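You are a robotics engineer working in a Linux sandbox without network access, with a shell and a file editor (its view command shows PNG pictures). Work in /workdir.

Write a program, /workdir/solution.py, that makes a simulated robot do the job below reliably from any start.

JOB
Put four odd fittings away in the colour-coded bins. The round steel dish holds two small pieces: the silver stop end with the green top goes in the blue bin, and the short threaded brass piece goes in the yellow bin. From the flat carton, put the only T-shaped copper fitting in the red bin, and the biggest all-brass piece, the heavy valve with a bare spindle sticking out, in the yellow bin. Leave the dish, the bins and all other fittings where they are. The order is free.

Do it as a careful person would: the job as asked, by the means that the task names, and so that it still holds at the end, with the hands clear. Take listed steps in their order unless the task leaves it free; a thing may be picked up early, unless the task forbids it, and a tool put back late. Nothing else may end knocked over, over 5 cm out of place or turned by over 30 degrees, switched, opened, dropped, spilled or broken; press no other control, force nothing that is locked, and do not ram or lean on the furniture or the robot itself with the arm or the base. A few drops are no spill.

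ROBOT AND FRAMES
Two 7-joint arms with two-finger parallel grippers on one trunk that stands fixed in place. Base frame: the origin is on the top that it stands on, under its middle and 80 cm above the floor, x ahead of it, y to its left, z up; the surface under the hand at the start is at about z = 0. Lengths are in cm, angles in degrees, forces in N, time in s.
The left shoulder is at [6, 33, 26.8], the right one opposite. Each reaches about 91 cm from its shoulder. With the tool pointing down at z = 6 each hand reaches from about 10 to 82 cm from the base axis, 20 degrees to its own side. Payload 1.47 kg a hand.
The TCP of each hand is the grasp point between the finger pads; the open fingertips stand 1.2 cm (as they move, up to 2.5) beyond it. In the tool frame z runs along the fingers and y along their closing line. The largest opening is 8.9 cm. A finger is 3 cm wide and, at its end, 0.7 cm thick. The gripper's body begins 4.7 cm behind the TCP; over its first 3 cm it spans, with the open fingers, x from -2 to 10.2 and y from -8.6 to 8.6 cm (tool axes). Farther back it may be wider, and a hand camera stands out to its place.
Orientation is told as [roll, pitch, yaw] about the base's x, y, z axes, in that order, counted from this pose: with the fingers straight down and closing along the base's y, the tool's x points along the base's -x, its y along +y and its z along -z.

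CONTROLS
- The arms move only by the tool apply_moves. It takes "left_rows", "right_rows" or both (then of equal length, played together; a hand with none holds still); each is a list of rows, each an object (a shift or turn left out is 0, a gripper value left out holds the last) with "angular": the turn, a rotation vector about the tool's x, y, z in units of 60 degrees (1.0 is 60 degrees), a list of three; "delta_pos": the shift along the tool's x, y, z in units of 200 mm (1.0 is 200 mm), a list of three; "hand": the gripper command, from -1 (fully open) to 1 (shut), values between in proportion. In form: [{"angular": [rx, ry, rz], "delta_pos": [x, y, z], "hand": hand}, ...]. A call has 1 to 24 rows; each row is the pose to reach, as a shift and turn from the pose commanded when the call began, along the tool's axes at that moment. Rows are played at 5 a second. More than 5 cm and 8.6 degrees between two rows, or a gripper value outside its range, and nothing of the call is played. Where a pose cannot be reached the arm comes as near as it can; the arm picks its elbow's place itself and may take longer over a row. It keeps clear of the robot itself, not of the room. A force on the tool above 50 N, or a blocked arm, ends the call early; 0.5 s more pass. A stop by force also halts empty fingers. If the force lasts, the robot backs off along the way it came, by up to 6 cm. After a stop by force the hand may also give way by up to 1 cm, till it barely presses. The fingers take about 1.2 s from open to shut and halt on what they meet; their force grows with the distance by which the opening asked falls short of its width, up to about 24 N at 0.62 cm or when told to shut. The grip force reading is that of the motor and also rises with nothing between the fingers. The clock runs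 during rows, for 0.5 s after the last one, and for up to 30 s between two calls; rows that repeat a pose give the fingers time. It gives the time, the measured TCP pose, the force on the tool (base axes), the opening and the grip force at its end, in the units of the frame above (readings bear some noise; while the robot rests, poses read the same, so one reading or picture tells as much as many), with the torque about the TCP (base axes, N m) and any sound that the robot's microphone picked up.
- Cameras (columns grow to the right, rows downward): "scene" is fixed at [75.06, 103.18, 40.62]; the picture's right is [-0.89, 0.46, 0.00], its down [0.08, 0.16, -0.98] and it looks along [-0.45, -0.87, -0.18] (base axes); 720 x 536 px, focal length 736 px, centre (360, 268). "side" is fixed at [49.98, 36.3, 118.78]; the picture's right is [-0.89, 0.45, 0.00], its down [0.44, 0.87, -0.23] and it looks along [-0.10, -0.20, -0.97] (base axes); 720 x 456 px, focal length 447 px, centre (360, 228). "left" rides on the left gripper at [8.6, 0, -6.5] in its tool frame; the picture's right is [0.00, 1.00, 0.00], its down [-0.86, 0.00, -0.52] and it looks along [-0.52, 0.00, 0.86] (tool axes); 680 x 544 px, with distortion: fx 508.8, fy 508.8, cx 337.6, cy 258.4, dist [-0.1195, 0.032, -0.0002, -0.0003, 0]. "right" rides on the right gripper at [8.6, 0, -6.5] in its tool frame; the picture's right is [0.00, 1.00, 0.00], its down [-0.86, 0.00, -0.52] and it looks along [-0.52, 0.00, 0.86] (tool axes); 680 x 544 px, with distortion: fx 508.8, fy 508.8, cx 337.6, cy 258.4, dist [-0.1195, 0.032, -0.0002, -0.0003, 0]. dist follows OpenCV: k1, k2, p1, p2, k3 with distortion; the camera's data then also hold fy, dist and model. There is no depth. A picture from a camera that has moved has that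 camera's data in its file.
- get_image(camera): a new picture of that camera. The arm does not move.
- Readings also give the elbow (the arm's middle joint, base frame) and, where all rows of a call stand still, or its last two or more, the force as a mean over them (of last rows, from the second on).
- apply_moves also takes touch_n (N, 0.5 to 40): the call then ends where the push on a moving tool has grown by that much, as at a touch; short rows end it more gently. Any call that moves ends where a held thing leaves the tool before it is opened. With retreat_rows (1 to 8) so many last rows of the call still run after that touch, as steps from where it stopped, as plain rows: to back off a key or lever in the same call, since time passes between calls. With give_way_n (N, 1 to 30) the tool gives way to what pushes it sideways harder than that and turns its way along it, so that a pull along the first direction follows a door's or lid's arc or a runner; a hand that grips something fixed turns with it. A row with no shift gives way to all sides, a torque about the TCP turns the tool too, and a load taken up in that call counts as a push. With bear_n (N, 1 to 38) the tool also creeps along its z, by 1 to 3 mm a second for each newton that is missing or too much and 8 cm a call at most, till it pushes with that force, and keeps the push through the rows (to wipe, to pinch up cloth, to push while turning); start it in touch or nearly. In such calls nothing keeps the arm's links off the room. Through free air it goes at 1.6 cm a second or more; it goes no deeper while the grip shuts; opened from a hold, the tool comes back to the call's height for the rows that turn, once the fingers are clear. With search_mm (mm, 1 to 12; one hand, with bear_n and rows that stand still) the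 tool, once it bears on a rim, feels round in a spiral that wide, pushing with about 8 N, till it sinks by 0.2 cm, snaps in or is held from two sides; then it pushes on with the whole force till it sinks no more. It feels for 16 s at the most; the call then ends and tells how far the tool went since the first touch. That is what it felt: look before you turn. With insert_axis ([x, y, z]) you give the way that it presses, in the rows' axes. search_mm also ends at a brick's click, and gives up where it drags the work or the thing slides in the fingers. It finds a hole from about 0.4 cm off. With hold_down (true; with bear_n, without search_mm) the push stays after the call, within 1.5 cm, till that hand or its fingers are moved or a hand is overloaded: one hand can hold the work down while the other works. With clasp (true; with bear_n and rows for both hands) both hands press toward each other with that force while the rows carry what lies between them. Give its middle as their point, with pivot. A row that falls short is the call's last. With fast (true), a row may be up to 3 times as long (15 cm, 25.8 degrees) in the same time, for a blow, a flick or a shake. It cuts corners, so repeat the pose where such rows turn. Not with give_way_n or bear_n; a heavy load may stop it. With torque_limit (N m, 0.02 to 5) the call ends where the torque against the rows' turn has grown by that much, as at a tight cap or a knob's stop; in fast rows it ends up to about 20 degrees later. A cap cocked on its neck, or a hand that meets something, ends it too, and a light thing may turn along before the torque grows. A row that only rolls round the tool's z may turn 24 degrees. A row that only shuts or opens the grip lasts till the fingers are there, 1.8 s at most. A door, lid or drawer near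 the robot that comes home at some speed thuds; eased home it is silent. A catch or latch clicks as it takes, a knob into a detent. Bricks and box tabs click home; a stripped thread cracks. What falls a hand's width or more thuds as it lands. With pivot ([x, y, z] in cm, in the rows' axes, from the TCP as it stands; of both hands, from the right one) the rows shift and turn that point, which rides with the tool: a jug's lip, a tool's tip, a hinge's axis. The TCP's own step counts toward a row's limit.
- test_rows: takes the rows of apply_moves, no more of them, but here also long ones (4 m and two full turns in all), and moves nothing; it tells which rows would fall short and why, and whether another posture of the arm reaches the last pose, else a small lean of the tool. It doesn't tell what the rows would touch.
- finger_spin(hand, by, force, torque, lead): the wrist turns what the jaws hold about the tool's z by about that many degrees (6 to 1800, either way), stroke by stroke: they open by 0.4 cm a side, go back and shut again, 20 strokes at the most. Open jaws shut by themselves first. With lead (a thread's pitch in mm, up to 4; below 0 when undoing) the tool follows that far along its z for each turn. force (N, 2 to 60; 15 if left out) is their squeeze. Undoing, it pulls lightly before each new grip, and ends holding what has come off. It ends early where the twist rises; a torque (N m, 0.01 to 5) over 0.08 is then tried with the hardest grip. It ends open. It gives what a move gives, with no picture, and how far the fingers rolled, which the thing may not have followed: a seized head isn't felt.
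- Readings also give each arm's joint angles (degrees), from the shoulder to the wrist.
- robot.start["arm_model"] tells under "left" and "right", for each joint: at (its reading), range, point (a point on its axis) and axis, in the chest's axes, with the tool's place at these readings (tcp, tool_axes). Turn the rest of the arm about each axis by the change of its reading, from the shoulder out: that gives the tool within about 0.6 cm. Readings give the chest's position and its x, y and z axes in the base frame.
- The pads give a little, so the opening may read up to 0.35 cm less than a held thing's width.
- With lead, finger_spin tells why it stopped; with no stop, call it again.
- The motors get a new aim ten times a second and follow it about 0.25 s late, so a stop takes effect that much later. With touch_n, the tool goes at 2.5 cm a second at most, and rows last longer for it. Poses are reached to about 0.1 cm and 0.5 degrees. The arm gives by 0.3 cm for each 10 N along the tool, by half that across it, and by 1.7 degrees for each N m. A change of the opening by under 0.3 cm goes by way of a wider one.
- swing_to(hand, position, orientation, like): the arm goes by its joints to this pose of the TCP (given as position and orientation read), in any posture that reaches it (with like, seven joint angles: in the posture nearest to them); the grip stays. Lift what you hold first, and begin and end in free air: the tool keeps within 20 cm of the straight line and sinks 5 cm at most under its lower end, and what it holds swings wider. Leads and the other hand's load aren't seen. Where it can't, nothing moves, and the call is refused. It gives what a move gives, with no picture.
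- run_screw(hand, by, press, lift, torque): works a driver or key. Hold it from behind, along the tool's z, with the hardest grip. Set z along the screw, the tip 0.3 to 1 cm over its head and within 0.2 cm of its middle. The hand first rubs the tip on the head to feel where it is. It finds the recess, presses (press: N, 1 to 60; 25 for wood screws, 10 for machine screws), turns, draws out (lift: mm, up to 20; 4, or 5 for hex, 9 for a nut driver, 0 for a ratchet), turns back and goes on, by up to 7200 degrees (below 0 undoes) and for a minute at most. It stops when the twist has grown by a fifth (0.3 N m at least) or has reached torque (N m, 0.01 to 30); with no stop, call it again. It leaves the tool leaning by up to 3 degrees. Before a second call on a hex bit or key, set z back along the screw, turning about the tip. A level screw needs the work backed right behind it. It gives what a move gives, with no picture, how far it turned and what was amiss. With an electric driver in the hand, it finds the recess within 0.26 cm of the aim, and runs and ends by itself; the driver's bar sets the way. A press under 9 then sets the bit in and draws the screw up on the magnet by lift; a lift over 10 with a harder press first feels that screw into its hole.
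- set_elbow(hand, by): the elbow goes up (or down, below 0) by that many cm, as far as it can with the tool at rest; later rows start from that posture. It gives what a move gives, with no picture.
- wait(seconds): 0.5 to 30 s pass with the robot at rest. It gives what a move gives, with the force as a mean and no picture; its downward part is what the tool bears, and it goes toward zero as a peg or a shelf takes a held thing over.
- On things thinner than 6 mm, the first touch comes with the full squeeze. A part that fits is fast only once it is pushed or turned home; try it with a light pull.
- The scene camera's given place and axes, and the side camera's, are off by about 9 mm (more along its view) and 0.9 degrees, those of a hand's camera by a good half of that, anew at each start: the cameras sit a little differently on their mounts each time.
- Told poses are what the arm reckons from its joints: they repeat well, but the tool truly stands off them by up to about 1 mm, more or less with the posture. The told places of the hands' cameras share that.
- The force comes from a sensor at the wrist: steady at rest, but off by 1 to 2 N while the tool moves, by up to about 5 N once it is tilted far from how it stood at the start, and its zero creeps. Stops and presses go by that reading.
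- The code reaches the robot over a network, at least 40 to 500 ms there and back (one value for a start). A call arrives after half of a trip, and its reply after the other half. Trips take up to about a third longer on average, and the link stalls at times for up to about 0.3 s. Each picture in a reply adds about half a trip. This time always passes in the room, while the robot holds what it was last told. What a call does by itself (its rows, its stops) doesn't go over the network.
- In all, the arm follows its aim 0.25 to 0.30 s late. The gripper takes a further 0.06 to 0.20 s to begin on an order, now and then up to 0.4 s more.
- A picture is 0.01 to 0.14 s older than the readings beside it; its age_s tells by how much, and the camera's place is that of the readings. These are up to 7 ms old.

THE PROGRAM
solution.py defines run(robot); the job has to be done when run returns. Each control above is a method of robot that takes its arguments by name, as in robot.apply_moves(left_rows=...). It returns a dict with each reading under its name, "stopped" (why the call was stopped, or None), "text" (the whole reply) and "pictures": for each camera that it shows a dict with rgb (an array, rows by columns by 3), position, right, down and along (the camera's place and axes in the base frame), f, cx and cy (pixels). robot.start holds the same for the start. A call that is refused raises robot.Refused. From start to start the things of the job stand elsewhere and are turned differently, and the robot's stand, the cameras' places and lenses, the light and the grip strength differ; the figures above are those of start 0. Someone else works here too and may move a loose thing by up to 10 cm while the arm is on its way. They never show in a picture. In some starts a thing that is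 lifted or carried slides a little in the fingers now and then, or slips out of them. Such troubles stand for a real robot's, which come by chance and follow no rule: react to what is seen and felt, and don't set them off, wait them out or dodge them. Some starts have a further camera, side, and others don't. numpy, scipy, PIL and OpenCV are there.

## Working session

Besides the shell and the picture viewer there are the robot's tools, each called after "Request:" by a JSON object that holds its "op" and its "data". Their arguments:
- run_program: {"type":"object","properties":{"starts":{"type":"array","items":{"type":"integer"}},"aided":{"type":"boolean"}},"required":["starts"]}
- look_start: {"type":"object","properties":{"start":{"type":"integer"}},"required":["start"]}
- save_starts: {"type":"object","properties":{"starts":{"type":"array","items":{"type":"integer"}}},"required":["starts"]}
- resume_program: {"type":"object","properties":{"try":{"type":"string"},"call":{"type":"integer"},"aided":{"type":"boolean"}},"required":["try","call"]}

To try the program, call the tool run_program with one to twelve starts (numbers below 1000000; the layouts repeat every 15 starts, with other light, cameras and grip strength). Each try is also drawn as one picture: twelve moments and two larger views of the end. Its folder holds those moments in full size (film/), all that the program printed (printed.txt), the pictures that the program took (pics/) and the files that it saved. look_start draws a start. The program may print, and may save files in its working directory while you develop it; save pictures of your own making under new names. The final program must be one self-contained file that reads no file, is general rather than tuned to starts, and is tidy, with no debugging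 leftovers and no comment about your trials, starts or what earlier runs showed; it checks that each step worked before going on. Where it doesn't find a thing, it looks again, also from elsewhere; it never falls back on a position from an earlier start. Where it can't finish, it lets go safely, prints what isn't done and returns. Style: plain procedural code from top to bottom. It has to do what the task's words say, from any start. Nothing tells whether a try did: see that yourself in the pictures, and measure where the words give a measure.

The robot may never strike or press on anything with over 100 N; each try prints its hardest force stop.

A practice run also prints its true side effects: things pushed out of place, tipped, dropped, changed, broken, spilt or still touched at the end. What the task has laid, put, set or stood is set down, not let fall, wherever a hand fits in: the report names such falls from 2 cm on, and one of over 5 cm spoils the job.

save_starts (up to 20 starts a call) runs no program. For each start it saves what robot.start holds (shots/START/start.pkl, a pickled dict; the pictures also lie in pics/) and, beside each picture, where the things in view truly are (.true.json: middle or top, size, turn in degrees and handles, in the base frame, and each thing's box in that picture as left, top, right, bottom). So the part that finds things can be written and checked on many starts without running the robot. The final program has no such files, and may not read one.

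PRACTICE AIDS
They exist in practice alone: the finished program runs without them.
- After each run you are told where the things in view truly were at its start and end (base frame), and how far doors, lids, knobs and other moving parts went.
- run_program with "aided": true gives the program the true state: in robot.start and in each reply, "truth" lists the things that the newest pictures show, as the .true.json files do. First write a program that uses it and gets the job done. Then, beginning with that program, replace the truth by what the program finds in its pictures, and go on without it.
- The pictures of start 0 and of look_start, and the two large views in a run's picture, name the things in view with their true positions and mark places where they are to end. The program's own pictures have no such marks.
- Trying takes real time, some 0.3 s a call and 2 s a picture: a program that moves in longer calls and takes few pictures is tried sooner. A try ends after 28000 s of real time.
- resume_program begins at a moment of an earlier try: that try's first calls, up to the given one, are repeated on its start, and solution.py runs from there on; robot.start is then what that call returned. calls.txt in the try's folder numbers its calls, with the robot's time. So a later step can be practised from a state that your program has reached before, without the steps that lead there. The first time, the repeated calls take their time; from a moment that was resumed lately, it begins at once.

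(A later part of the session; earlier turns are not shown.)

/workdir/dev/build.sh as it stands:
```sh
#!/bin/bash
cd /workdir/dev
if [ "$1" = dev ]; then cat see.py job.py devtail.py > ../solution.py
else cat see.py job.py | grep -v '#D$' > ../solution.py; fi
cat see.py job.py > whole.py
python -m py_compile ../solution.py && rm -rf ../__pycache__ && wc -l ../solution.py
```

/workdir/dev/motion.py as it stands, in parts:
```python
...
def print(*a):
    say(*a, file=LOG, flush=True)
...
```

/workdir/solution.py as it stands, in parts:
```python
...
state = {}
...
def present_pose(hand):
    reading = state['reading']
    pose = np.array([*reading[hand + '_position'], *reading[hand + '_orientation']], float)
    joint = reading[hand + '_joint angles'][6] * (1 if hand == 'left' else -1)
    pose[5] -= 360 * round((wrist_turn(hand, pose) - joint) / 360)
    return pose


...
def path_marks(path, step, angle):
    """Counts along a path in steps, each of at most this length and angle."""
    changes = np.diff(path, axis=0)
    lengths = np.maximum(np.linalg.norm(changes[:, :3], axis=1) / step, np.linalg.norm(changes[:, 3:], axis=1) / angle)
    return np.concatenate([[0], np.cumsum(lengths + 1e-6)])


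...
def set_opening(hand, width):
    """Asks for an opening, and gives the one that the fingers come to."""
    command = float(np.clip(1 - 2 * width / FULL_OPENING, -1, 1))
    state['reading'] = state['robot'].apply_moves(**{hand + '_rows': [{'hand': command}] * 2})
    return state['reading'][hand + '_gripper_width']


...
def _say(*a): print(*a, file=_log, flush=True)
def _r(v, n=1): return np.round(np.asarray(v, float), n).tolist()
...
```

Request:
{"op": "run_program", "data": {"starts": [101,202,303,404,505,606,707,808]}}

```text
start 101: the program ran to its end; ended at 501 s after 257 calls; force stops 0; side effects: none; picture: runs/014_start101/film.png
truly, at the start (base frame, cm): press stop end middle [9.5, 16.8, 3.1], turned -90.0 degrees; parts bin middle [43.6, 54.6, 6.3], turned -103.0 degrees; brass nipple middle [9.5, 11.5, 2.5], turned -90.0 degrees; parts bin middle [35.0, 34.5, 6.3], turned -90.0 degrees; copper tee middle [59.6, -14.6, 6.3], turned 84.0 degrees; parts bin middle [35.0, 18.0, 6.3], turned -90.0 degrees; gate valve middle [51.1, -3.0, 6.5], turned 96.0 degrees; test clamp middle [56.0, 23.0, 22.5], slid to 0.01 (shut 0.0, open 4.3); large compression nut middle [48.7, -4.9, 6.7], turned 96.0 degrees; union nut middle [53.7, -4.3, 7.2], turned to -2.5 degrees (shut 0.0, open 360.0); large press adaptor middle [44.5, -4.8, 6.3], turned 4.0 degrees; valve spindle middle [50.6, 1.2, 5.4], turned to 0.0 degrees (shut 0.0, open 1440.0); medium compression nut middle [44.7, -7.2, 6.3], turned 4.0 degrees; side nut middle [54.9, 0.3, 6.0], turned to -0.0 degrees (shut 0.0, open 360.0); green-collared reducing tee middle [37.2, -3.4, 5.7], turned 99.0 degrees; compression elbow middle [56.8, 0.2, 5.7], turned -158.0 degrees
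truly, at the end (base frame, cm): press stop end middle [38.3, 53.8, 2.1], turned 94.0 degrees; parts bin middle [43.6, 54.6, 6.3], turned -103.0 degrees; brass nipple middle [30.8, 30.2, 1.5], turned 0.0 degrees; parts bin middle [35.0, 34.5, 6.3], turned -90.0 degrees; copper tee middle [33.3, 19.3, 2.2], turned 0.0 degrees; parts bin middle [35.0, 18.0, 6.3], turned -90.0 degrees; gate valve middle [32.9, 36.8, 2.4], turned -91.0 degrees; press tee middle [37.5, -31.2, 5.9], turned 106.0 degrees; narrow-branch press tee middle [38.5, -25.0, 5.7], turned 80.0 degrees; press tee middle [28.5, -30.9, 5.9], turned 89.0 degrees; long press adaptor middle [34.9, -40.3, 5.7], turned 3.0 degrees; press adaptor middle [37.3, -40.4, 5.7], turned 6.0 degrees; press adaptor middle [32.5, -40.4, 5.7], turned -2.0 degrees; pump plunger middle [55.5, 40.0, 15.7], slid to -0.0 (shut 0.0, open 4.0); press adaptor middle [40.1, -40.7, 5.7], turned 7.0 degrees; small compression nut middle [35.0, -42.9, 5.9], turned 3.0 degrees
truly, parts that move: test clamp slides from 0 (shut) to 43 (open) mm: 0.1 at the start, 0.1 to 0.1 on the way, 0.1 at the end; union nut turns from 0 (shut) to 360 (open) degrees: -2.5 at the start, -13.1 to -2.5 on the way, -13.1 at the end; valve spindle turns from 0 (shut) to 1440 (open) degrees: 0 at the start, 0 to 0 on the way, 0 at the end; side nut turns from 0 (shut) to 360 (open) degrees: -0 at the start, -0 to -0 on the way, -0 at the end; pump plunger slides from 0 (shut) to 40 (open) mm: -0 at the start, -0 to -0 on the way, -0 at the end; gauge needle turns from 0 (shut) to 275 (open) degrees: -0 at the start, -0 to -0 on the way, -0 at the end; bleed tap turns from 0 (shut) to 90 (open) degrees: 0 at the start, 0 to 0 on the way, 0 at the end
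The stop end is in the blue bin.
The yellow bin does not show where it was; looking again.
The threaded piece is in the yellow bin.
The yellow bin does not show where it was; looking again.
The brass valve is in the yellow bin.
The red bin does not show where it was; looking again.
The copper tee is in the red bin.

start 202: the program ran to its end; ended at 490 s after 220 calls; force stops 0; side effects: none; picture: runs/014_start202/film.png
truly, at the start (base frame, cm): press stop end middle [9.5, 16.8, 3.1], turned -90.0 degrees; parts bin middle [44.2, 54.7, 6.3], turned -95.0 degrees; brass nipple middle [9.5, 11.5, 2.5], turned -90.0 degrees; parts bin middle [35.0, 34.5, 6.3], turned -90.0 degrees; copper tee middle [59.6, -14.6, 6.3], turned 84.0 degrees; parts bin middle [35.0, 18.0, 6.3], turned -90.0 degrees; gate valve middle [51.1, -3.0, 6.5], turned 96.0 degrees; test clamp middle [56.0, 23.0, 22.5], slid to 0.01 (shut 0.0, open 4.3); pump plunger middle [55.5, 40.0, 15.7], slid to -0.0 (shut 0.0, open 4.0); green-collared reducing tee middle [37.2, -3.4, 5.7], turned 99.0 degrees; green-collared press tee middle [29.8, -9.0, 5.7], turned 94.0 degrees; large press adaptor middle [44.5, -4.8, 6.3], turned 4.0 degrees; gauge needle middle [60.7, 31.7, 11.4], turned to -0.0 degrees (shut 0.0, open 275.0); medium compression nut middle [44.7, -7.2, 6.3], turned 4.0 degrees; large compression nut middle [48.7, -4.9, 6.7], turned 96.0 degrees; bleed tap middle [55.0, 33.0, 5.0], turned to 0.0 degrees (shut 0.0, open 90.0)
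truly, at the end (base frame, cm): press stop end middle [39.0, 50.9, 2.1], turned 116.0 degrees; parts bin middle [44.2, 54.7, 6.3], turned -95.0 degrees; brass nipple middle [32.1, 38.4, 1.5], turned 0.0 degrees; parts bin middle [35.0, 34.5, 6.3], turned -90.0 degrees; copper tee middle [31.9, 18.1, 2.2], turned 12.0 degrees; parts bin middle [35.0, 18.0, 6.3], turned -90.0 degrees; gate valve middle [34.3, 32.4, 2.4], turned 87.0 degrees; press tee middle [37.5, -31.2, 5.9], turned 106.0 degrees; narrow-branch press tee middle [38.5, -25.0, 5.7], turned 80.0 degrees; press tee middle [28.5, -30.9, 5.9], turned 89.0 degrees; long press adaptor middle [34.9, -40.3, 5.7], turned 3.0 degrees; press adaptor middle [37.3, -40.4, 5.7], turned 6.0 degrees; pump plunger middle [55.5, 40.0, 15.7], slid to -0.0 (shut 0.0, open 4.0); press adaptor middle [32.5, -40.4, 5.7], turned -2.0 degrees; press adaptor middle [40.1, -40.7, 5.7], turned 7.0 degrees; small compression nut middle [35.0, -42.9, 5.9], turned 3.0 degrees
truly, parts that move: test clamp slides from 0 (shut) to 43 (open) mm: 0.1 at the start, 0.1 to 0.1 on the way, 0.1 at the end; pump plunger slides from 0 (shut) to 40 (open) mm: -0 at the start, -0 to -0 on the way, -0 at the end; gauge needle turns from 0 (shut) to 275 (open) degrees: -0 at the start, -0 to -0 on the way, -0 at the end; bleed tap turns from 0 (shut) to 90 (open) degrees: 0 at the start, 0 to 0 on the way, 0 at the end; union nut turns from 0 (shut) to 360 (open) degrees: -2.5 at the start, -13.1 to -2.5 on the way, -13.1 at the end; side nut turns from 0 (shut) to 360 (open) degrees: -0 at the start, -0 to -0 on the way, 0 at the end; valve spindle turns from 0 (shut) to 1440 (open) degrees: 0 at the start, 0 to 0 on the way, 0 at the end
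The stop end is in the blue bin.
The threaded piece is in the yellow bin.
The brass valve is in the yellow bin.
The copper tee is in the red bin.

start 303: the program ran to its end; ended at 457 s after 244 calls; force stops 0; side effects: none; picture: runs/014_start303/film.png
truly, at the start (base frame, cm): press stop end middle [9.5, 16.8, 3.1], turned -90.0 degrees; parts bin middle [57.5, 55.8, 6.3], turned -104.0 degrees; brass nipple middle [9.5, 11.5, 2.5], turned -90.0 degrees; parts bin middle [35.0, 34.5, 6.3], turned -90.0 degrees; copper tee middle [59.6, -14.6, 6.3], turned 84.0 degrees; parts bin middle [35.0, 18.0, 6.3], turned -90.0 degrees; gate valve middle [51.1, -3.0, 6.5], turned 96.0 degrees; pump plunger middle [55.5, 40.0, 15.7], slid to -0.0 (shut 0.0, open 4.0); test clamp middle [56.0, 23.0, 22.5], slid to 0.01 (shut 0.0, open 4.3); large press adaptor middle [44.5, -4.8, 6.3], turned 4.0 degrees; green-collared reducing tee middle [37.2, -3.4, 5.7], turned 99.0 degrees; medium compression nut middle [44.7, -7.2, 6.3], turned 4.0 degrees; large compression nut middle [48.7, -4.9, 6.7], turned 96.0 degrees; union nut middle [53.7, -4.3, 7.2], turned to -2.5 degrees (shut 0.0, open 360.0); green-collared press tee middle [29.8, -9.0, 5.7], turned 94.0 degrees; valve spindle middle [50.6, 1.2, 5.4], turned to 0.0 degrees (shut 0.0, open 1440.0)
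truly, at the end (base frame, cm): press stop end middle [52.9, 53.5, 2.1], turned 107.0 degrees; parts bin middle [57.5, 55.8, 6.3], turned -104.0 degrees; brass nipple middle [38.0, 38.5, 1.5], turned 0.0 degrees; parts bin middle [35.0, 34.5, 6.3], turned -90.0 degrees; copper tee middle [31.3, 18.2, 2.2], turned 0.0 degrees; parts bin middle [35.0, 18.0, 6.3], turned -90.0 degrees; gate valve middle [32.3, 32.3, 2.4], turned 87.0 degrees; press tee middle [37.5, -31.2, 5.9], turned 106.0 degrees; narrow-branch press tee middle [38.5, -25.0, 5.7], turned 80.0 degrees; press tee middle [28.5, -30.9, 5.9], turned 89.0 degrees; long press adaptor middle [34.9, -40.3, 5.7], turned 3.0 degrees; press adaptor middle [37.3, -40.4, 5.7], turned 6.0 degrees; pump plunger middle [55.5, 40.0, 15.7], slid to -0.0 (shut 0.0, open 4.0); press adaptor middle [32.5, -40.4, 5.7], turned -2.0 degrees; press adaptor middle [40.1, -40.7, 5.7], turned 7.0 degrees; small compression nut middle [35.0, -42.9, 5.9], turned 3.0 degrees
truly, parts that move: pump plunger slides from 0 (shut) to 40 (open) mm: -0 at the start, -0 to -0 on the way, -0 at the end; test clamp slides from 0 (shut) to 43 (open) mm: 0.1 at the start, 0.1 to 0.1 on the way, 0.1 at the end; union nut turns from 0 (shut) to 360 (open) degrees: -2.5 at the start, -13 to -2.5 on the way, -13 at the end; valve spindle turns from 0 (shut) to 1440 (open) degrees: 0 at the start, 0 to 0 on the way, 0 at the end; gauge needle turns from 0 (shut) to 275 (open) degrees: -0 at the start, -0 to -0 on the way, -0 at the end; bleed tap turns from 0 (shut) to 90 (open) degrees: 0 at the start, 0 to 0 on the way, 0 at the end; side nut turns from 0 (shut) to 360 (open) degrees: -0 at the start, -0 to -0 on the way, 0 at the end
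The stop end is in the blue bin.
The yellow bin does not show where it was; looking again.
The threaded piece is in the yellow bin.
The yellow bin does not show where it was; looking again.
The brass valve is in the yellow bin.
The copper tee is in the red bin.

start 404: the program ran to its end; ended at 553 s after 223 calls; force stops 0; side effects: none; picture: runs/014_start404/film.png
truly, at the start (base frame, cm): press stop end middle [9.5, 16.8, 3.1], turned -90.0 degrees; parts bin middle [41.7, 51.7, 6.3], turned 94.0 degrees; brass nipple middle [9.5, 11.5, 2.5], turned -90.0 degrees; parts bin middle [35.0, 34.5, 6.3], turned -90.0 degrees; copper tee middle [59.6, -14.6, 6.3], turned 84.0 degrees; parts bin middle [35.0, 18.0, 6.3], turned -90.0 degrees; gate valve middle [51.1, -3.0, 6.5], turned 96.0 degrees; pump plunger middle [55.5, 40.0, 15.7], slid to -0.0 (shut 0.0, open 4.0); test clamp middle [56.0, 23.0, 22.5], slid to 0.01 (shut 0.0, open 4.3); small green press elbow middle [34.9, 49.9, 1.6], turned 94.0 degrees; gauge needle middle [60.7, 31.7, 11.4], turned to -0.0 degrees (shut 0.0, open 275.0); small green press elbow middle [41.9, 50.8, 1.6], turned 94.0 degrees; bleed tap middle [55.0, 33.0, 5.0], turned to 0.0 degrees (shut 0.0, open 90.0); large press adaptor middle [44.5, -4.8, 6.3], turned 4.0 degrees; green-collared reducing tee middle [37.2, -3.4, 5.7], turned 99.0 degrees; medium compression nut middle [44.7, -7.2, 6.3], turned 4.0 degrees
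truly, at the end (base frame, cm): press stop end middle [46.5, 55.8, 2.1], turned -57.0 degrees; parts bin middle [41.7, 51.7, 6.3], turned 94.0 degrees; brass nipple middle [30.8, 30.0, 1.5], turned 1.0 degrees; parts bin middle [35.0, 34.5, 6.3], turned -90.0 degrees; copper tee middle [32.4, 19.1, 2.2], turned 0.0 degrees; parts bin middle [35.0, 18.0, 6.3], turned -90.0 degrees; gate valve middle [37.2, 31.9, 2.4], turned 101.0 degrees; press tee middle [37.5, -31.2, 5.9], turned 106.0 degrees; narrow-branch press tee middle [38.5, -25.0, 5.7], turned 80.0 degrees; press tee middle [28.5, -30.9, 5.9], turned 89.0 degrees; long press adaptor middle [34.9, -40.3, 5.7], turned 3.0 degrees; press adaptor middle [37.3, -40.4, 5.7], turned 6.0 degrees; press adaptor middle [32.5, -40.4, 5.7], turned -2.0 degrees; pump plunger middle [55.5, 40.0, 15.7], slid to -0.0 (shut 0.0, open 4.0); press adaptor middle [40.1, -40.7, 5.7], turned 7.0 degrees; small compression nut middle [35.0, -42.9, 5.9], turned 3.0 degrees
truly, parts that move: pump plunger slides from 0 (shut) to 40 (open) mm: -0 at the start, -0 to -0 on the way, -0 at the end; test clamp slides from 0 (shut) to 43 (open) mm: 0.1 at the start, 0.1 to 0.1 on the way, 0.1 at the end; gauge needle turns from 0 (shut) to 275 (open) degrees: -0 at the start, -0 to -0 on the way, -0 at the end; bleed tap turns from 0 (shut) to 90 (open) degrees: 0 at the start, 0 to 0 on the way, 0 at the end; union nut turns from 0 (shut) to 360 (open) degrees: -2.5 at the start, -13.1 to -2.5 on the way, -13.1 at the end; side nut turns from 0 (shut) to 360 (open) degrees: -0 at the start, -0 to -0 on the way, -0 at the end; valve spindle turns from 0 (shut) to 1440 (open) degrees: 0 at the start, 0 to 0 on the way, 0 at the end
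The stop end is in the blue bin.
The threaded piece is in the yellow bin.
The brass valve is in the yellow bin.
The copper tee is in the red bin.

start 505: the program ran to its end; ended at 499 s after 248 calls; force stops 0; side effects: none; picture: runs/014_start505/film.png
truly, at the start (base frame, cm): press stop end middle [9.5, 16.8, 3.1], turned -90.0 degrees; parts bin middle [38.4, 57.2, 6.3], turned 93.0 degrees; brass nipple middle [9.5, 11.5, 2.5], turned -90.0 degrees; parts bin middle [35.0, 34.5, 6.3], turned -90.0 degrees; copper tee middle [59.6, -14.6, 6.3], turned 84.0 degrees; parts bin middle [35.0, 18.0, 6.3], turned -90.0 degrees; gate valve middle [51.1, -3.0, 6.5], turned 96.0 degrees; pump plunger middle [55.5, 40.0, 15.7], slid to -0.0 (shut 0.0, open 4.0); test clamp middle [56.0, 23.0, 22.5], slid to 0.01 (shut 0.0, open 4.3); gauge needle middle [60.7, 31.7, 11.4], turned to -0.0 degrees (shut 0.0, open 275.0); bleed tap middle [55.0, 33.0, 5.0], turned to 0.0 degrees (shut 0.0, open 90.0); small green press elbow middle [38.6, 56.3, 1.6], turned 93.0 degrees; small green press elbow middle [31.6, 55.5, 1.6], turned 93.0 degrees; large press adaptor middle [44.5, -4.8, 6.3], turned 4.0 degrees; green-collared reducing tee middle [37.2, -3.4, 5.7], turned 99.0 degrees; medium compression nut middle [44.7, -7.2, 6.3], turned 4.0 degrees
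truly, at the end (base frame, cm): press stop end middle [43.3, 61.0, 2.1], turned -58.0 degrees; parts bin middle [38.4, 57.2, 6.3], turned 93.0 degrees; brass nipple middle [31.7, 30.6, 1.5], turned 0.0 degrees; parts bin middle [35.0, 34.5, 6.3], turned -90.0 degrees; copper tee middle [34.1, 20.6, 2.2], turned 90.0 degrees; parts bin middle [35.0, 18.0, 6.3], turned -90.0 degrees; gate valve middle [34.9, 36.8, 2.4], turned -92.0 degrees; press tee middle [37.5, -31.2, 5.9], turned 106.0 degrees; narrow-branch press tee middle [38.5, -25.0, 5.7], turned 80.0 degrees; press tee middle [28.5, -30.9, 5.9], turned 89.0 degrees; long press adaptor middle [34.9, -40.3, 5.7], turned 3.0 degrees; press adaptor middle [37.3, -40.4, 5.7], turned 6.0 degrees; press adaptor middle [32.5, -40.4, 5.7], turned -2.0 degrees; pump plunger middle [55.5, 40.0, 15.7], slid to -0.0 (shut 0.0, open 4.0); press adaptor middle [40.1, -40.7, 5.7], turned 7.0 degrees; small compression nut middle [35.0, -42.9, 5.9], turned 3.0 degrees
truly, parts that move: pump plunger slides from 0 (shut) to 40 (open) mm: -0 at the start, -0 to -0 on the way, -0 at the end; test clamp slides from 0 (shut) to 43 (open) mm: 0.1 at the start, 0.1 to 0.1 on the way, 0.1 at the end; gauge needle turns from 0 (shut) to 275 (open) degrees: -0 at the start, -0 to -0 on the way, -0 at the end; bleed tap turns from 0 (shut) to 90 (open) degrees: 0 at the start, 0 to 0 on the way, 0 at the end; union nut turns from 0 (shut) to 360 (open) degrees: -2.5 at the start, -13.1 to -2.5 on the way, -13.1 at the end; side nut turns from 0 (shut) to 360 (open) degrees: -0 at the start, -0 to -0 on the way, 0 at the end; valve spindle turns from 0 (shut) to 1440 (open) degrees: 0 at the start, 0 to 0 on the way, 0 at the end
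The blue bin does not show where it was; looking again.
The stop end is in the blue bin.
The threaded piece is in the yellow bin.
The brass valve is in the yellow bin.
The copper tee does not show where it was; looking again.
The copper tee is in the red bin.

start 606: the program ran to its end; ended at 463 s after 234 calls; force stops 0; side effects: none; picture: runs/014_start606/film.png
truly, at the start (base frame, cm): press stop end middle [9.5, 16.8, 3.1], turned -90.0 degrees; parts bin middle [38.6, 53.9, 6.3], turned 92.0 degrees; brass nipple middle [9.5, 11.5, 2.5], turned -90.0 degrees; parts bin middle [35.0, 34.5, 6.3], turned -90.0 degrees; copper tee middle [59.6, -14.6, 6.3], turned 84.0 degrees; parts bin middle [35.0, 18.0, 6.3], turned -90.0 degrees; gate valve middle [51.1, -3.0, 6.5], turned 96.0 degrees; test clamp middle [56.0, 23.0, 22.5], slid to 0.01 (shut 0.0, open 4.3); green-collared reducing tee middle [37.2, -3.4, 5.7], turned 99.0 degrees; large press adaptor middle [44.5, -4.8, 6.3], turned 4.0 degrees; large compression nut middle [48.7, -4.9, 6.7], turned 96.0 degrees; medium compression nut middle [44.7, -7.2, 6.3], turned 4.0 degrees; valve spindle middle [50.6, 1.2, 5.4], turned to 0.0 degrees (shut 0.0, open 1440.0); union nut middle [53.7, -4.3, 7.2], turned to -2.5 degrees (shut 0.0, open 360.0); side nut middle [54.9, 0.3, 6.0], turned to -0.0 degrees (shut 0.0, open 360.0); green-collared press tee middle [29.8, -9.0, 5.7], turned 94.0 degrees
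truly, at the end (base frame, cm): press stop end middle [43.5, 57.8, 2.1], turned -58.0 degrees; parts bin middle [38.6, 53.9, 6.3], turned 92.0 degrees; brass nipple middle [31.0, 29.8, 1.5], turned 0.0 degrees; parts bin middle [35.0, 34.5, 6.3], turned -90.0 degrees; copper tee middle [32.4, 19.0, 2.2], turned 1.0 degrees; parts bin middle [35.0, 18.0, 6.3], turned -90.0 degrees; gate valve middle [33.7, 36.9, 2.4], turned -92.0 degrees; press tee middle [37.5, -31.2, 5.9], turned 106.0 degrees; narrow-branch press tee middle [38.5, -25.0, 5.7], turned 80.0 degrees; press tee middle [28.5, -30.9, 5.9], turned 89.0 degrees; long press adaptor middle [34.9, -40.3, 5.7], turned 3.0 degrees; press adaptor middle [37.3, -40.4, 5.7], turned 6.0 degrees; press adaptor middle [32.5, -40.4, 5.7], turned -2.0 degrees; pump plunger middle [55.5, 40.0, 15.7], slid to -0.0 (shut 0.0, open 4.0); press adaptor middle [40.1, -40.7, 5.7], turned 7.0 degrees; small compression nut middle [35.0, -42.9, 5.9], turned 3.0 degrees
truly, parts that move: test clamp slides from 0 (shut) to 43 (open) mm: 0.1 at the start, 0.1 to 0.1 on the way, 0.1 at the end; valve spindle turns from 0 (shut) to 1440 (open) degrees: 0 at the start, 0 to 0 on the way, 0 at the end; union nut turns from 0 (shut) to 360 (open) degrees: -2.5 at the start, -13.2 to -2.5 on the way, -13.2 at the end; side nut turns from 0 (shut) to 360 (open) degrees: -0 at the start, -0 to -0 on the way, 0 at the end; pump plunger slides from 0 (shut) to 40 (open) mm: -0 at the start, -0 to -0 on the way, -0 at the end; gauge needle turns from 0 (shut) to 275 (open) degrees: -0 at the start, -0 to -0 on the way, -0 at the end; bleed tap turns from 0 (shut) to 90 (open) degrees: 0 at the start, 0 to 0 on the way, 0 at the end
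The stop end is in the blue bin.
The yellow bin does not show where it was; looking again.
The threaded piece is in the yellow bin.
The brass valve is in the yellow bin.
The copper tee is in the red bin.

start 707: the program ran to its end; ended at 514 s after 221 calls; force stops 0; side effects: none; picture: runs/014_start707/film.png
truly, at the start (base frame, cm): press stop end middle [9.5, 16.8, 3.1], turned -90.0 degrees; parts bin middle [48.4, 52.9, 6.3], turned -96.0 degrees; brass nipple middle [9.5, 11.5, 2.5], turned -90.0 degrees; parts bin middle [35.0, 34.5, 6.3], turned -90.0 degrees; copper tee middle [59.6, -14.6, 6.3], turned 84.0 degrees; parts bin middle [35.0, 18.0, 6.3], turned -90.0 degrees; gate valve middle [51.1, -3.0, 6.5], turned 96.0 degrees; test clamp middle [56.0, 23.0, 22.5], slid to 0.01 (shut 0.0, open 4.3); large compression nut middle [48.7, -4.9, 6.7], turned 96.0 degrees; union nut middle [53.7, -4.3, 7.2], turned to -2.5 degrees (shut 0.0, open 360.0); large press adaptor middle [44.5, -4.8, 6.3], turned 4.0 degrees; medium compression nut middle [44.7, -7.2, 6.3], turned 4.0 degrees; valve spindle middle [50.6, 1.2, 5.4], turned to 0.0 degrees (shut 0.0, open 1440.0); side nut middle [54.9, 0.3, 6.0], turned to -0.0 degrees (shut 0.0, open 360.0); copper elbow middle [51.3, -10.3, 6.0], turned -104.0 degrees; green-collared reducing tee middle [37.2, -3.4, 5.7], turned 99.0 degrees
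truly, at the end (base frame, cm): press stop end middle [43.0, 49.1, 2.1], turned 114.0 degrees; parts bin middle [48.4, 52.9, 6.3], turned -96.0 degrees; brass nipple middle [32.0, 38.7, 1.5], turned 0.0 degrees; parts bin middle [35.0, 34.5, 6.3], turned -90.0 degrees; copper tee middle [31.6, 18.2, 2.2], turned -12.0 degrees; parts bin middle [35.0, 18.0, 6.3], turned -90.0 degrees; gate valve middle [35.3, 32.3, 2.4], turned 88.0 degrees; press tee middle [37.5, -31.2, 5.9], turned 106.0 degrees; narrow-branch press tee middle [38.5, -25.0, 5.7], turned 80.0 degrees; press tee middle [28.5, -30.9, 5.9], turned 89.0 degrees; long press adaptor middle [34.9, -40.3, 5.7], turned 3.0 degrees; press adaptor middle [37.3, -40.4, 5.7], turned 6.0 degrees; press adaptor middle [32.5, -40.4, 5.7], turned -2.0 degrees; pump plunger middle [55.5, 40.0, 15.7], slid to -0.0 (shut 0.0, open 4.0); press adaptor middle [40.1, -40.7, 5.7], turned 7.0 degrees; small compression nut middle [35.0, -42.9, 5.9], turned 3.0 degrees
truly, parts that move: test clamp slides from 0 (shut) to 43 (open) mm: 0.1 at the start, 0.1 to 0.1 on the way, 0.1 at the end; union nut turns from 0 (shut) to 360 (open) degrees: -2.5 at the start, -13.2 to -2.5 on the way, -13.2 at the end; valve spindle turns from 0 (shut) to 1440 (open) degrees: 0 at the start, 0 to 0 on the way, 0 at the end; side nut turns from 0 (shut) to 360 (open) degrees: -0 at the start, -0 to -0 on the way, 0 at the end; pump plunger slides from 0 (shut) to 40 (open) mm: -0 at the start, -0 to -0 on the way, -0 at the end; gauge needle turns from 0 (shut) to 275 (open) degrees: -0 at the start, -0 to -0 on the way, -0 at the end; bleed tap turns from 0 (shut) to 90 (open) degrees: 0 at the start, 0 to 0 on the way, 0 at the end
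The stop end is in the blue bin.
The threaded piece is in the yellow bin.
The brass valve is in the yellow bin.
The copper tee is in the red bin.

start 808: the program ran to its end; ended at 468 s after 222 calls; force stops 0; side effects: none; picture: runs/014_start808/film.png
truly, at the start (base frame, cm): press stop end middle [9.5, 16.8, 3.1], turned -90.0 degrees; parts bin middle [46.2, 57.5, 6.3], turned -91.0 degrees; brass nipple middle [9.5, 11.5, 2.5], turned -90.0 degrees; parts bin middle [35.0, 34.5, 6.3], turned -90.0 degrees; copper tee middle [59.6, -14.6, 6.3], turned 84.0 degrees; parts bin middle [35.0, 18.0, 6.3], turned -90.0 degrees; gate valve middle [51.1, -3.0, 6.5], turned 96.0 degrees; pump plunger middle [55.5, 40.0, 15.7], slid to -0.0 (shut 0.0, open 4.0); test clamp middle [56.0, 23.0, 22.5], slid to 0.01 (shut 0.0, open 4.3); green-collared reducing tee middle [37.2, -3.4, 5.7], turned 99.0 degrees; green-collared press tee middle [29.8, -9.0, 5.7], turned 94.0 degrees; large press adaptor middle [44.5, -4.8, 6.3], turned 4.0 degrees; medium compression nut middle [44.7, -7.2, 6.3], turned 4.0 degrees; large compression nut middle [48.7, -4.9, 6.7], turned 96.0 degrees; gauge needle middle [60.7, 31.8, 11.4], turned to -0.0 degrees (shut 0.0, open 275.0); valve spindle middle [50.6, 1.2, 5.4], turned to 0.0 degrees (shut 0.0, open 1440.0)
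truly, at the end (base frame, cm): press stop end middle [41.1, 53.0, 2.1], turned 105.0 degrees; parts bin middle [46.2, 57.5, 6.3], turned -91.0 degrees; brass nipple middle [31.4, 38.5, 1.5], turned -1.0 degrees; parts bin middle [35.0, 34.5, 6.3], turned -90.0 degrees; copper tee middle [32.4, 18.9, 2.2], turned 0.0 degrees; parts bin middle [35.0, 18.0, 6.3], turned -90.0 degrees; gate valve middle [33.3, 32.2, 2.4], turned 87.0 degrees; press tee middle [37.5, -31.2, 5.9], turned 106.0 degrees; narrow-branch press tee middle [38.5, -25.0, 5.7], turned 80.0 degrees; press tee middle [28.5, -30.9, 5.9], turned 89.0 degrees; long press adaptor middle [34.9, -40.3, 5.7], turned 3.0 degrees; press adaptor middle [37.3, -40.4, 5.7], turned 6.0 degrees; press adaptor middle [32.5, -40.4, 5.7], turned -2.0 degrees; pump plunger middle [55.5, 40.0, 15.7], slid to -0.0 (shut 0.0, open 4.0); press adaptor middle [40.1, -40.7, 5.7], turned 7.0 degrees; small compression nut middle [35.1, -42.8, 5.9], turned 3.0 degrees
truly, parts that move: pump plunger slides from 0 (shut) to 40 (open) mm: -0 at the start, -0 to -0 on the way, -0 at the end; test clamp slides from 0 (shut) to 43 (open) mm: 0.1 at the start, 0.1 to 0.1 on the way, 0.1 at the end; gauge needle turns from 0 (shut) to 275 (open) degrees: -0 at the start, -0 to -0 on the way, -0 at the end; valve spindle turns from 0 (shut) to 1440 (open) degrees: 0 at the start, 0 to 0 on the way, 0 at the end; union nut turns from 0 (shut) to 360 (open) degrees: -2.5 at the start, -13.1 to -2.5 on the way, -13.1 at the end; bleed tap turns from 0 (shut) to 90 (open) degrees: 0 at the start, 0 to 0 on the way, 0 at the end; side nut turns from 0 (shut) to 360 (open) degrees: -0 at the start, -0 to -0 on the way, 0 at the end
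The stop end is in the blue bin.
The threaded piece is in the yellow bin.
The brass valve is in the yellow bin.
The copper tee is in the red bin.
```

View /workdir/runs/014_start404/film.png

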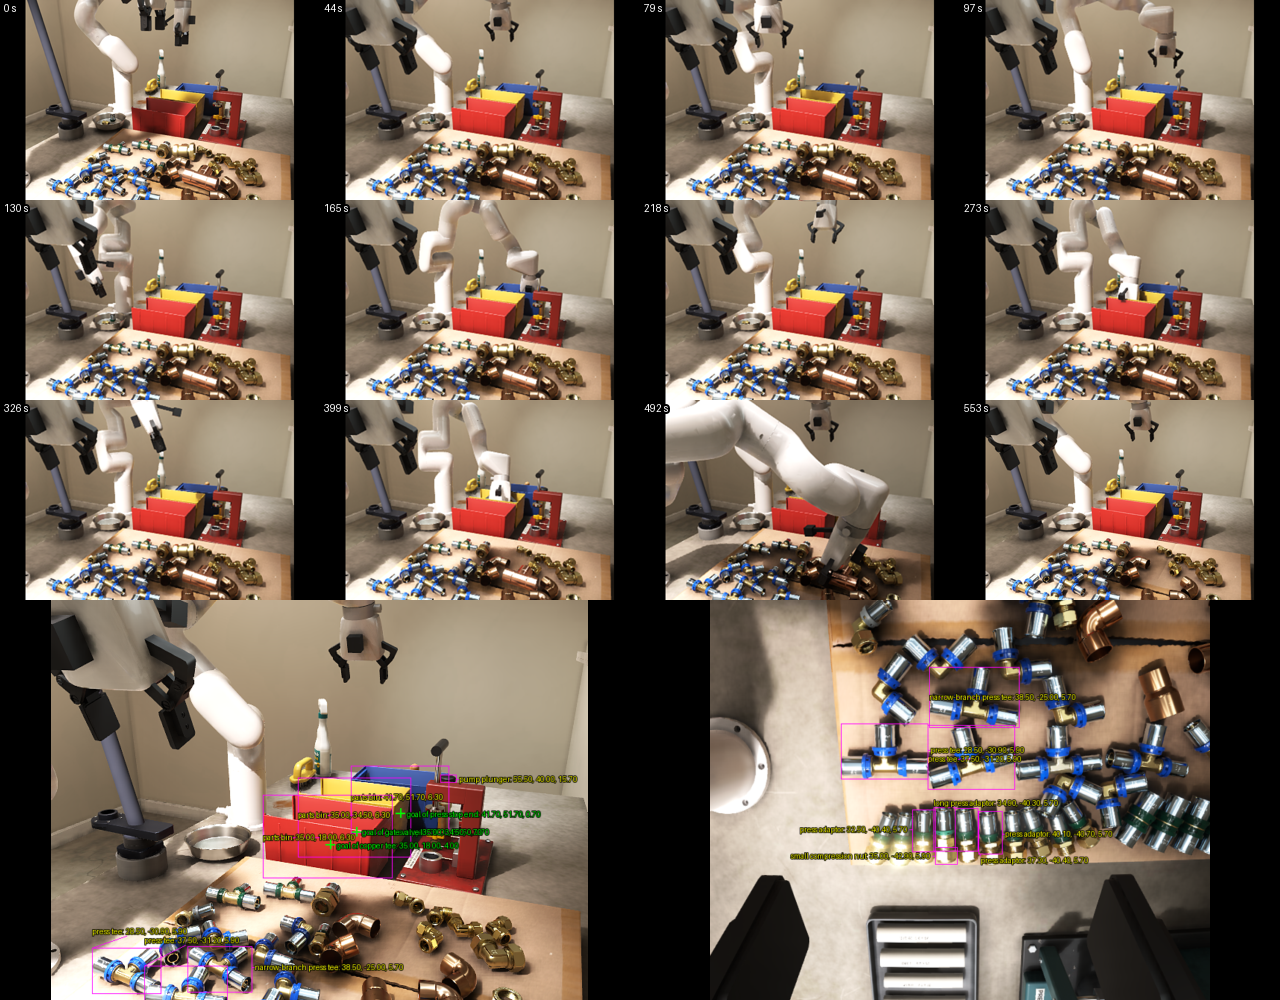

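```bash
cd /workdir; cp solution.py dev/solution_014_dev.py; cat > dev/stats.py <<'E'
import re,sys,glob,collections,numpy as np
D=collections.defaultdict(list)
for f in sorted(sum((glob.glob(f'/workdir/runs/{p}*/log.txt') for p in sys.argv[1:]),[])):
    run=f.split('/')[-2]
    for l in open(f):
        m=re.search(r'find ([a-z ]+) True ([\d.]+) \[(.*?)\]',l)
        if m:
            z=eval(m[3]); inbin=m[1] not in('red','yellow','blue') and z[0]>14 and z[1]>10
            D['find '+m[1]+(' in bin' if inbin else '')].append(float(m[2]))
        m=re.search(r'still_there ([a-z ]+) (True|False) ([\d.]+)/([\d.]+)',l)
        if m: D['still '+m[1]].append(float(m[3])/float(m[4]))
        m=re.search(r' lower ([-\d.]+)',l)
        if m: D['lower'].append(float(m[1]))
        if ('move False' in l and "'touch_n': 3" not in l) or 'swing False' in l or ' NO ' in l or re.search('find .* False',l) or 'sound' in l: print(run,l.strip()[:170])
for k in sorted(D): print(k,np.round(sorted(D[k]),2).tolist())
E
python dev/stats.py 014
```

```text
find blue [0.38, 0.41, 0.42, 0.43, 0.44, 0.44, 0.45, 0.46, 0.48]
find brass valve [0.32, 0.32, 0.33, 0.34, 0.39, 0.39, 0.42, 0.43]
find brass valve in bin [0.3, 0.31, 0.31, 0.32, 0.32, 0.33, 0.35, 0.38]
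find copper tee [0.38, 0.38, 0.38, 0.4, 0.41, 0.42, 0.42, 0.44, 0.44]
find copper tee in bin [0.32, 0.42, 0.42, 0.44, 0.48, 0.5, 0.51, 0.53]
find red [0.35, 0.38, 0.39, 0.4, 0.41, 0.42, 0.43, 0.44, 0.49]
find stop end [0.44, 0.45, 0.47, 0.48, 0.5, 0.52, 0.52, 0.53]
find stop end in bin [0.31, 0.31, 0.33, 0.33, 0.35, 0.39, 0.41, 0.42]
find threaded piece [0.36, 0.41, 0.41, 0.42, 0.44, 0.45, 0.47, 0.48]
find threaded piece in bin [0.26, 0.33, 0.35, 0.35, 0.35, 0.35, 0.37, 0.39]
find yellow [0.37, 0.38, 0.39, 0.39, 0.39, 0.41, 0.41, 0.43, 0.43, 0.43, 0.44, 0.44, 0.44, 0.45, 0.46, 0.46, 0.47, 0.47, 0.49, 0.49, 0.51]
lower [-0.32, -0.29, -0.27, -0.26, -0.26, -0.26, -0.24, -0.23, -0.19, -0.19, -0.19, -0.13, -0.1, -0.06, -0.05, 0.01, 0.01, 0.02, 0.05, 0.09, 0.1, 0.11, 0.15, 0.16, 0.21, 0.28, 0.32, 0.33, 0.33, 0.37, 0.55, 0.56]
still blue [0.62, 0.71, 0.77, 0.79, 0.91, 1.0, 1.05, 1.29]
still brass valve [0.87, 0.93, 0.95, 1.03, 1.03, 1.03, 1.09, 1.19]
still copper tee [0.63, 0.83, 0.89, 0.91, 0.92, 0.95, 1.0, 1.1]
still red [0.65, 0.77, 0.82, 0.83, 0.94, 0.98, 1.02, 1.23]
still stop end [0.75, 0.77, 0.8, 0.81, 0.82, 0.83, 0.85, 0.87]
still threaded piece [0.79, 0.84, 0.87, 0.89, 0.9, 1.0, 1.02, 1.03]
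still yellow [0.46, 0.6, 0.64, 0.66, 0.67, 0.69, 0.77, 0.8, 0.8, 0.84, 0.85, 0.9, 0.98, 1.0, 1.05, 1.15]
```

```bash
cd /workdir/dev; grep -B3 " lower 0.[35]" ../runs/014*/log.txt | grep "lower\|0.3, 'touch" | cut -c9-175 | sed 's/cpu.*} //' | head -12
cat > sliptail.py <<'E'

_rng = np.random.default_rng(0)
_move, _dropped, _pick = move, set(), pick_up
def pick_up(hand, name, plan, check_first):
    state['carried'] = name
    if name not in state.setdefault('slip', {}):
        rng = np.random.default_rng(int(state['robot'].start['pictures']['left']['rgb'].sum()) + len(name) * 7 + ord(name[0]))
        state['slip'][name] = ('lift', 0) if rng.random() < 0.35 else ('carry', rng.uniform(0.05, 0.8))
    return _pick(hand, name, plan, check_first)
def move(hand, poses, step=4.0, **options):
    name = state.get('carried')
    if hand in state['load'] and name not in _dropped:
        phase, share = state['slip'][name]
        if (phase, step) in (('lift', 1.5), ('carry', 3)):
            path = np.array([present_pose(hand), *poses])
            if phase == 'carry':
                marks = path_marks(path, 1, 1e3)
                poses = [*path[1:][marks[1:] < share * marks[-1]], np.array([np.interp(share * marks[-1], marks, c) for c in path.T])]
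            _move(hand, poses, step)
            _dropped.add(name); print('SLIP', name, _r(present_pose(hand))); _say('SLIP', name, _r(present_pose(hand)))
            set_opening(hand, state['reading'][hand + '_gripper_width'] + 1.5)
            return False
    return _move(hand, poses, step, **options)
E
./build.sh dev; cat sliptail.py >> ../solution.py
```

```text
014_start101/log.txt- 146.2 left [38.4, 54.2, 4.8, 0.2, 13.0, -282.7] w=2.23 gf=21.6 F=[0.5, -0.4, 0.7] J=[63, -90, -87,
014_start101/log.txt: 146.2 cpu  69 lower 0.33
014_start303/log.txt- 432.8 right [30.0, 21.3, 4.8, 0.0, 18.1, -89.4] w=3.73 gf=27.7 F=[-0.5, -0.2, -0.6] J=[52, 30, 14,
014_start303/log.txt: 432.8 cpu 145 lower 0.55
014_start505/log.txt- 154.5 left [43.4, 60.6, 4.8, 0.2, 19.6, -87.3] w=2.16 gf=28.5 F=[-0.2, 0.4, 0.0] J=[12, 18, -43, 1
014_start505/log.txt: 154.5 cpu  77 lower 0.32
014_start505/log.txt- 472.4 right [34.1, 22.3, 4.2, 0.1, 20.0, -89.6] w=3.76 gf=27.8 F=[-0.4, -0.2, 0.3] J=[56, 34, 7, 1
014_start505/log.txt: 472.4 cpu 158 lower 0.33
014_start707/log.txt- 165.4 left [43.0, 49.7, 5.0, -0.1, 19.9, -275.4] w=2.21 gf=27.4 F=[-0.1, 0.4, 0.2] J=[71, -96, -86
014_start707/log.txt: 165.4 cpu  72 lower 0.56
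014_start707/log.txt- 482.4 right [31.0, 21.6, 4.0, -0.4, 19.5, -101.8] w=3.76 gf=27.1 F=[-0.2, -0.3, -0.7] J=[38, 35, 2
014_start707/log.txt: 482.4 cpu 124 lower 0.37
1080 ../solution.py
```

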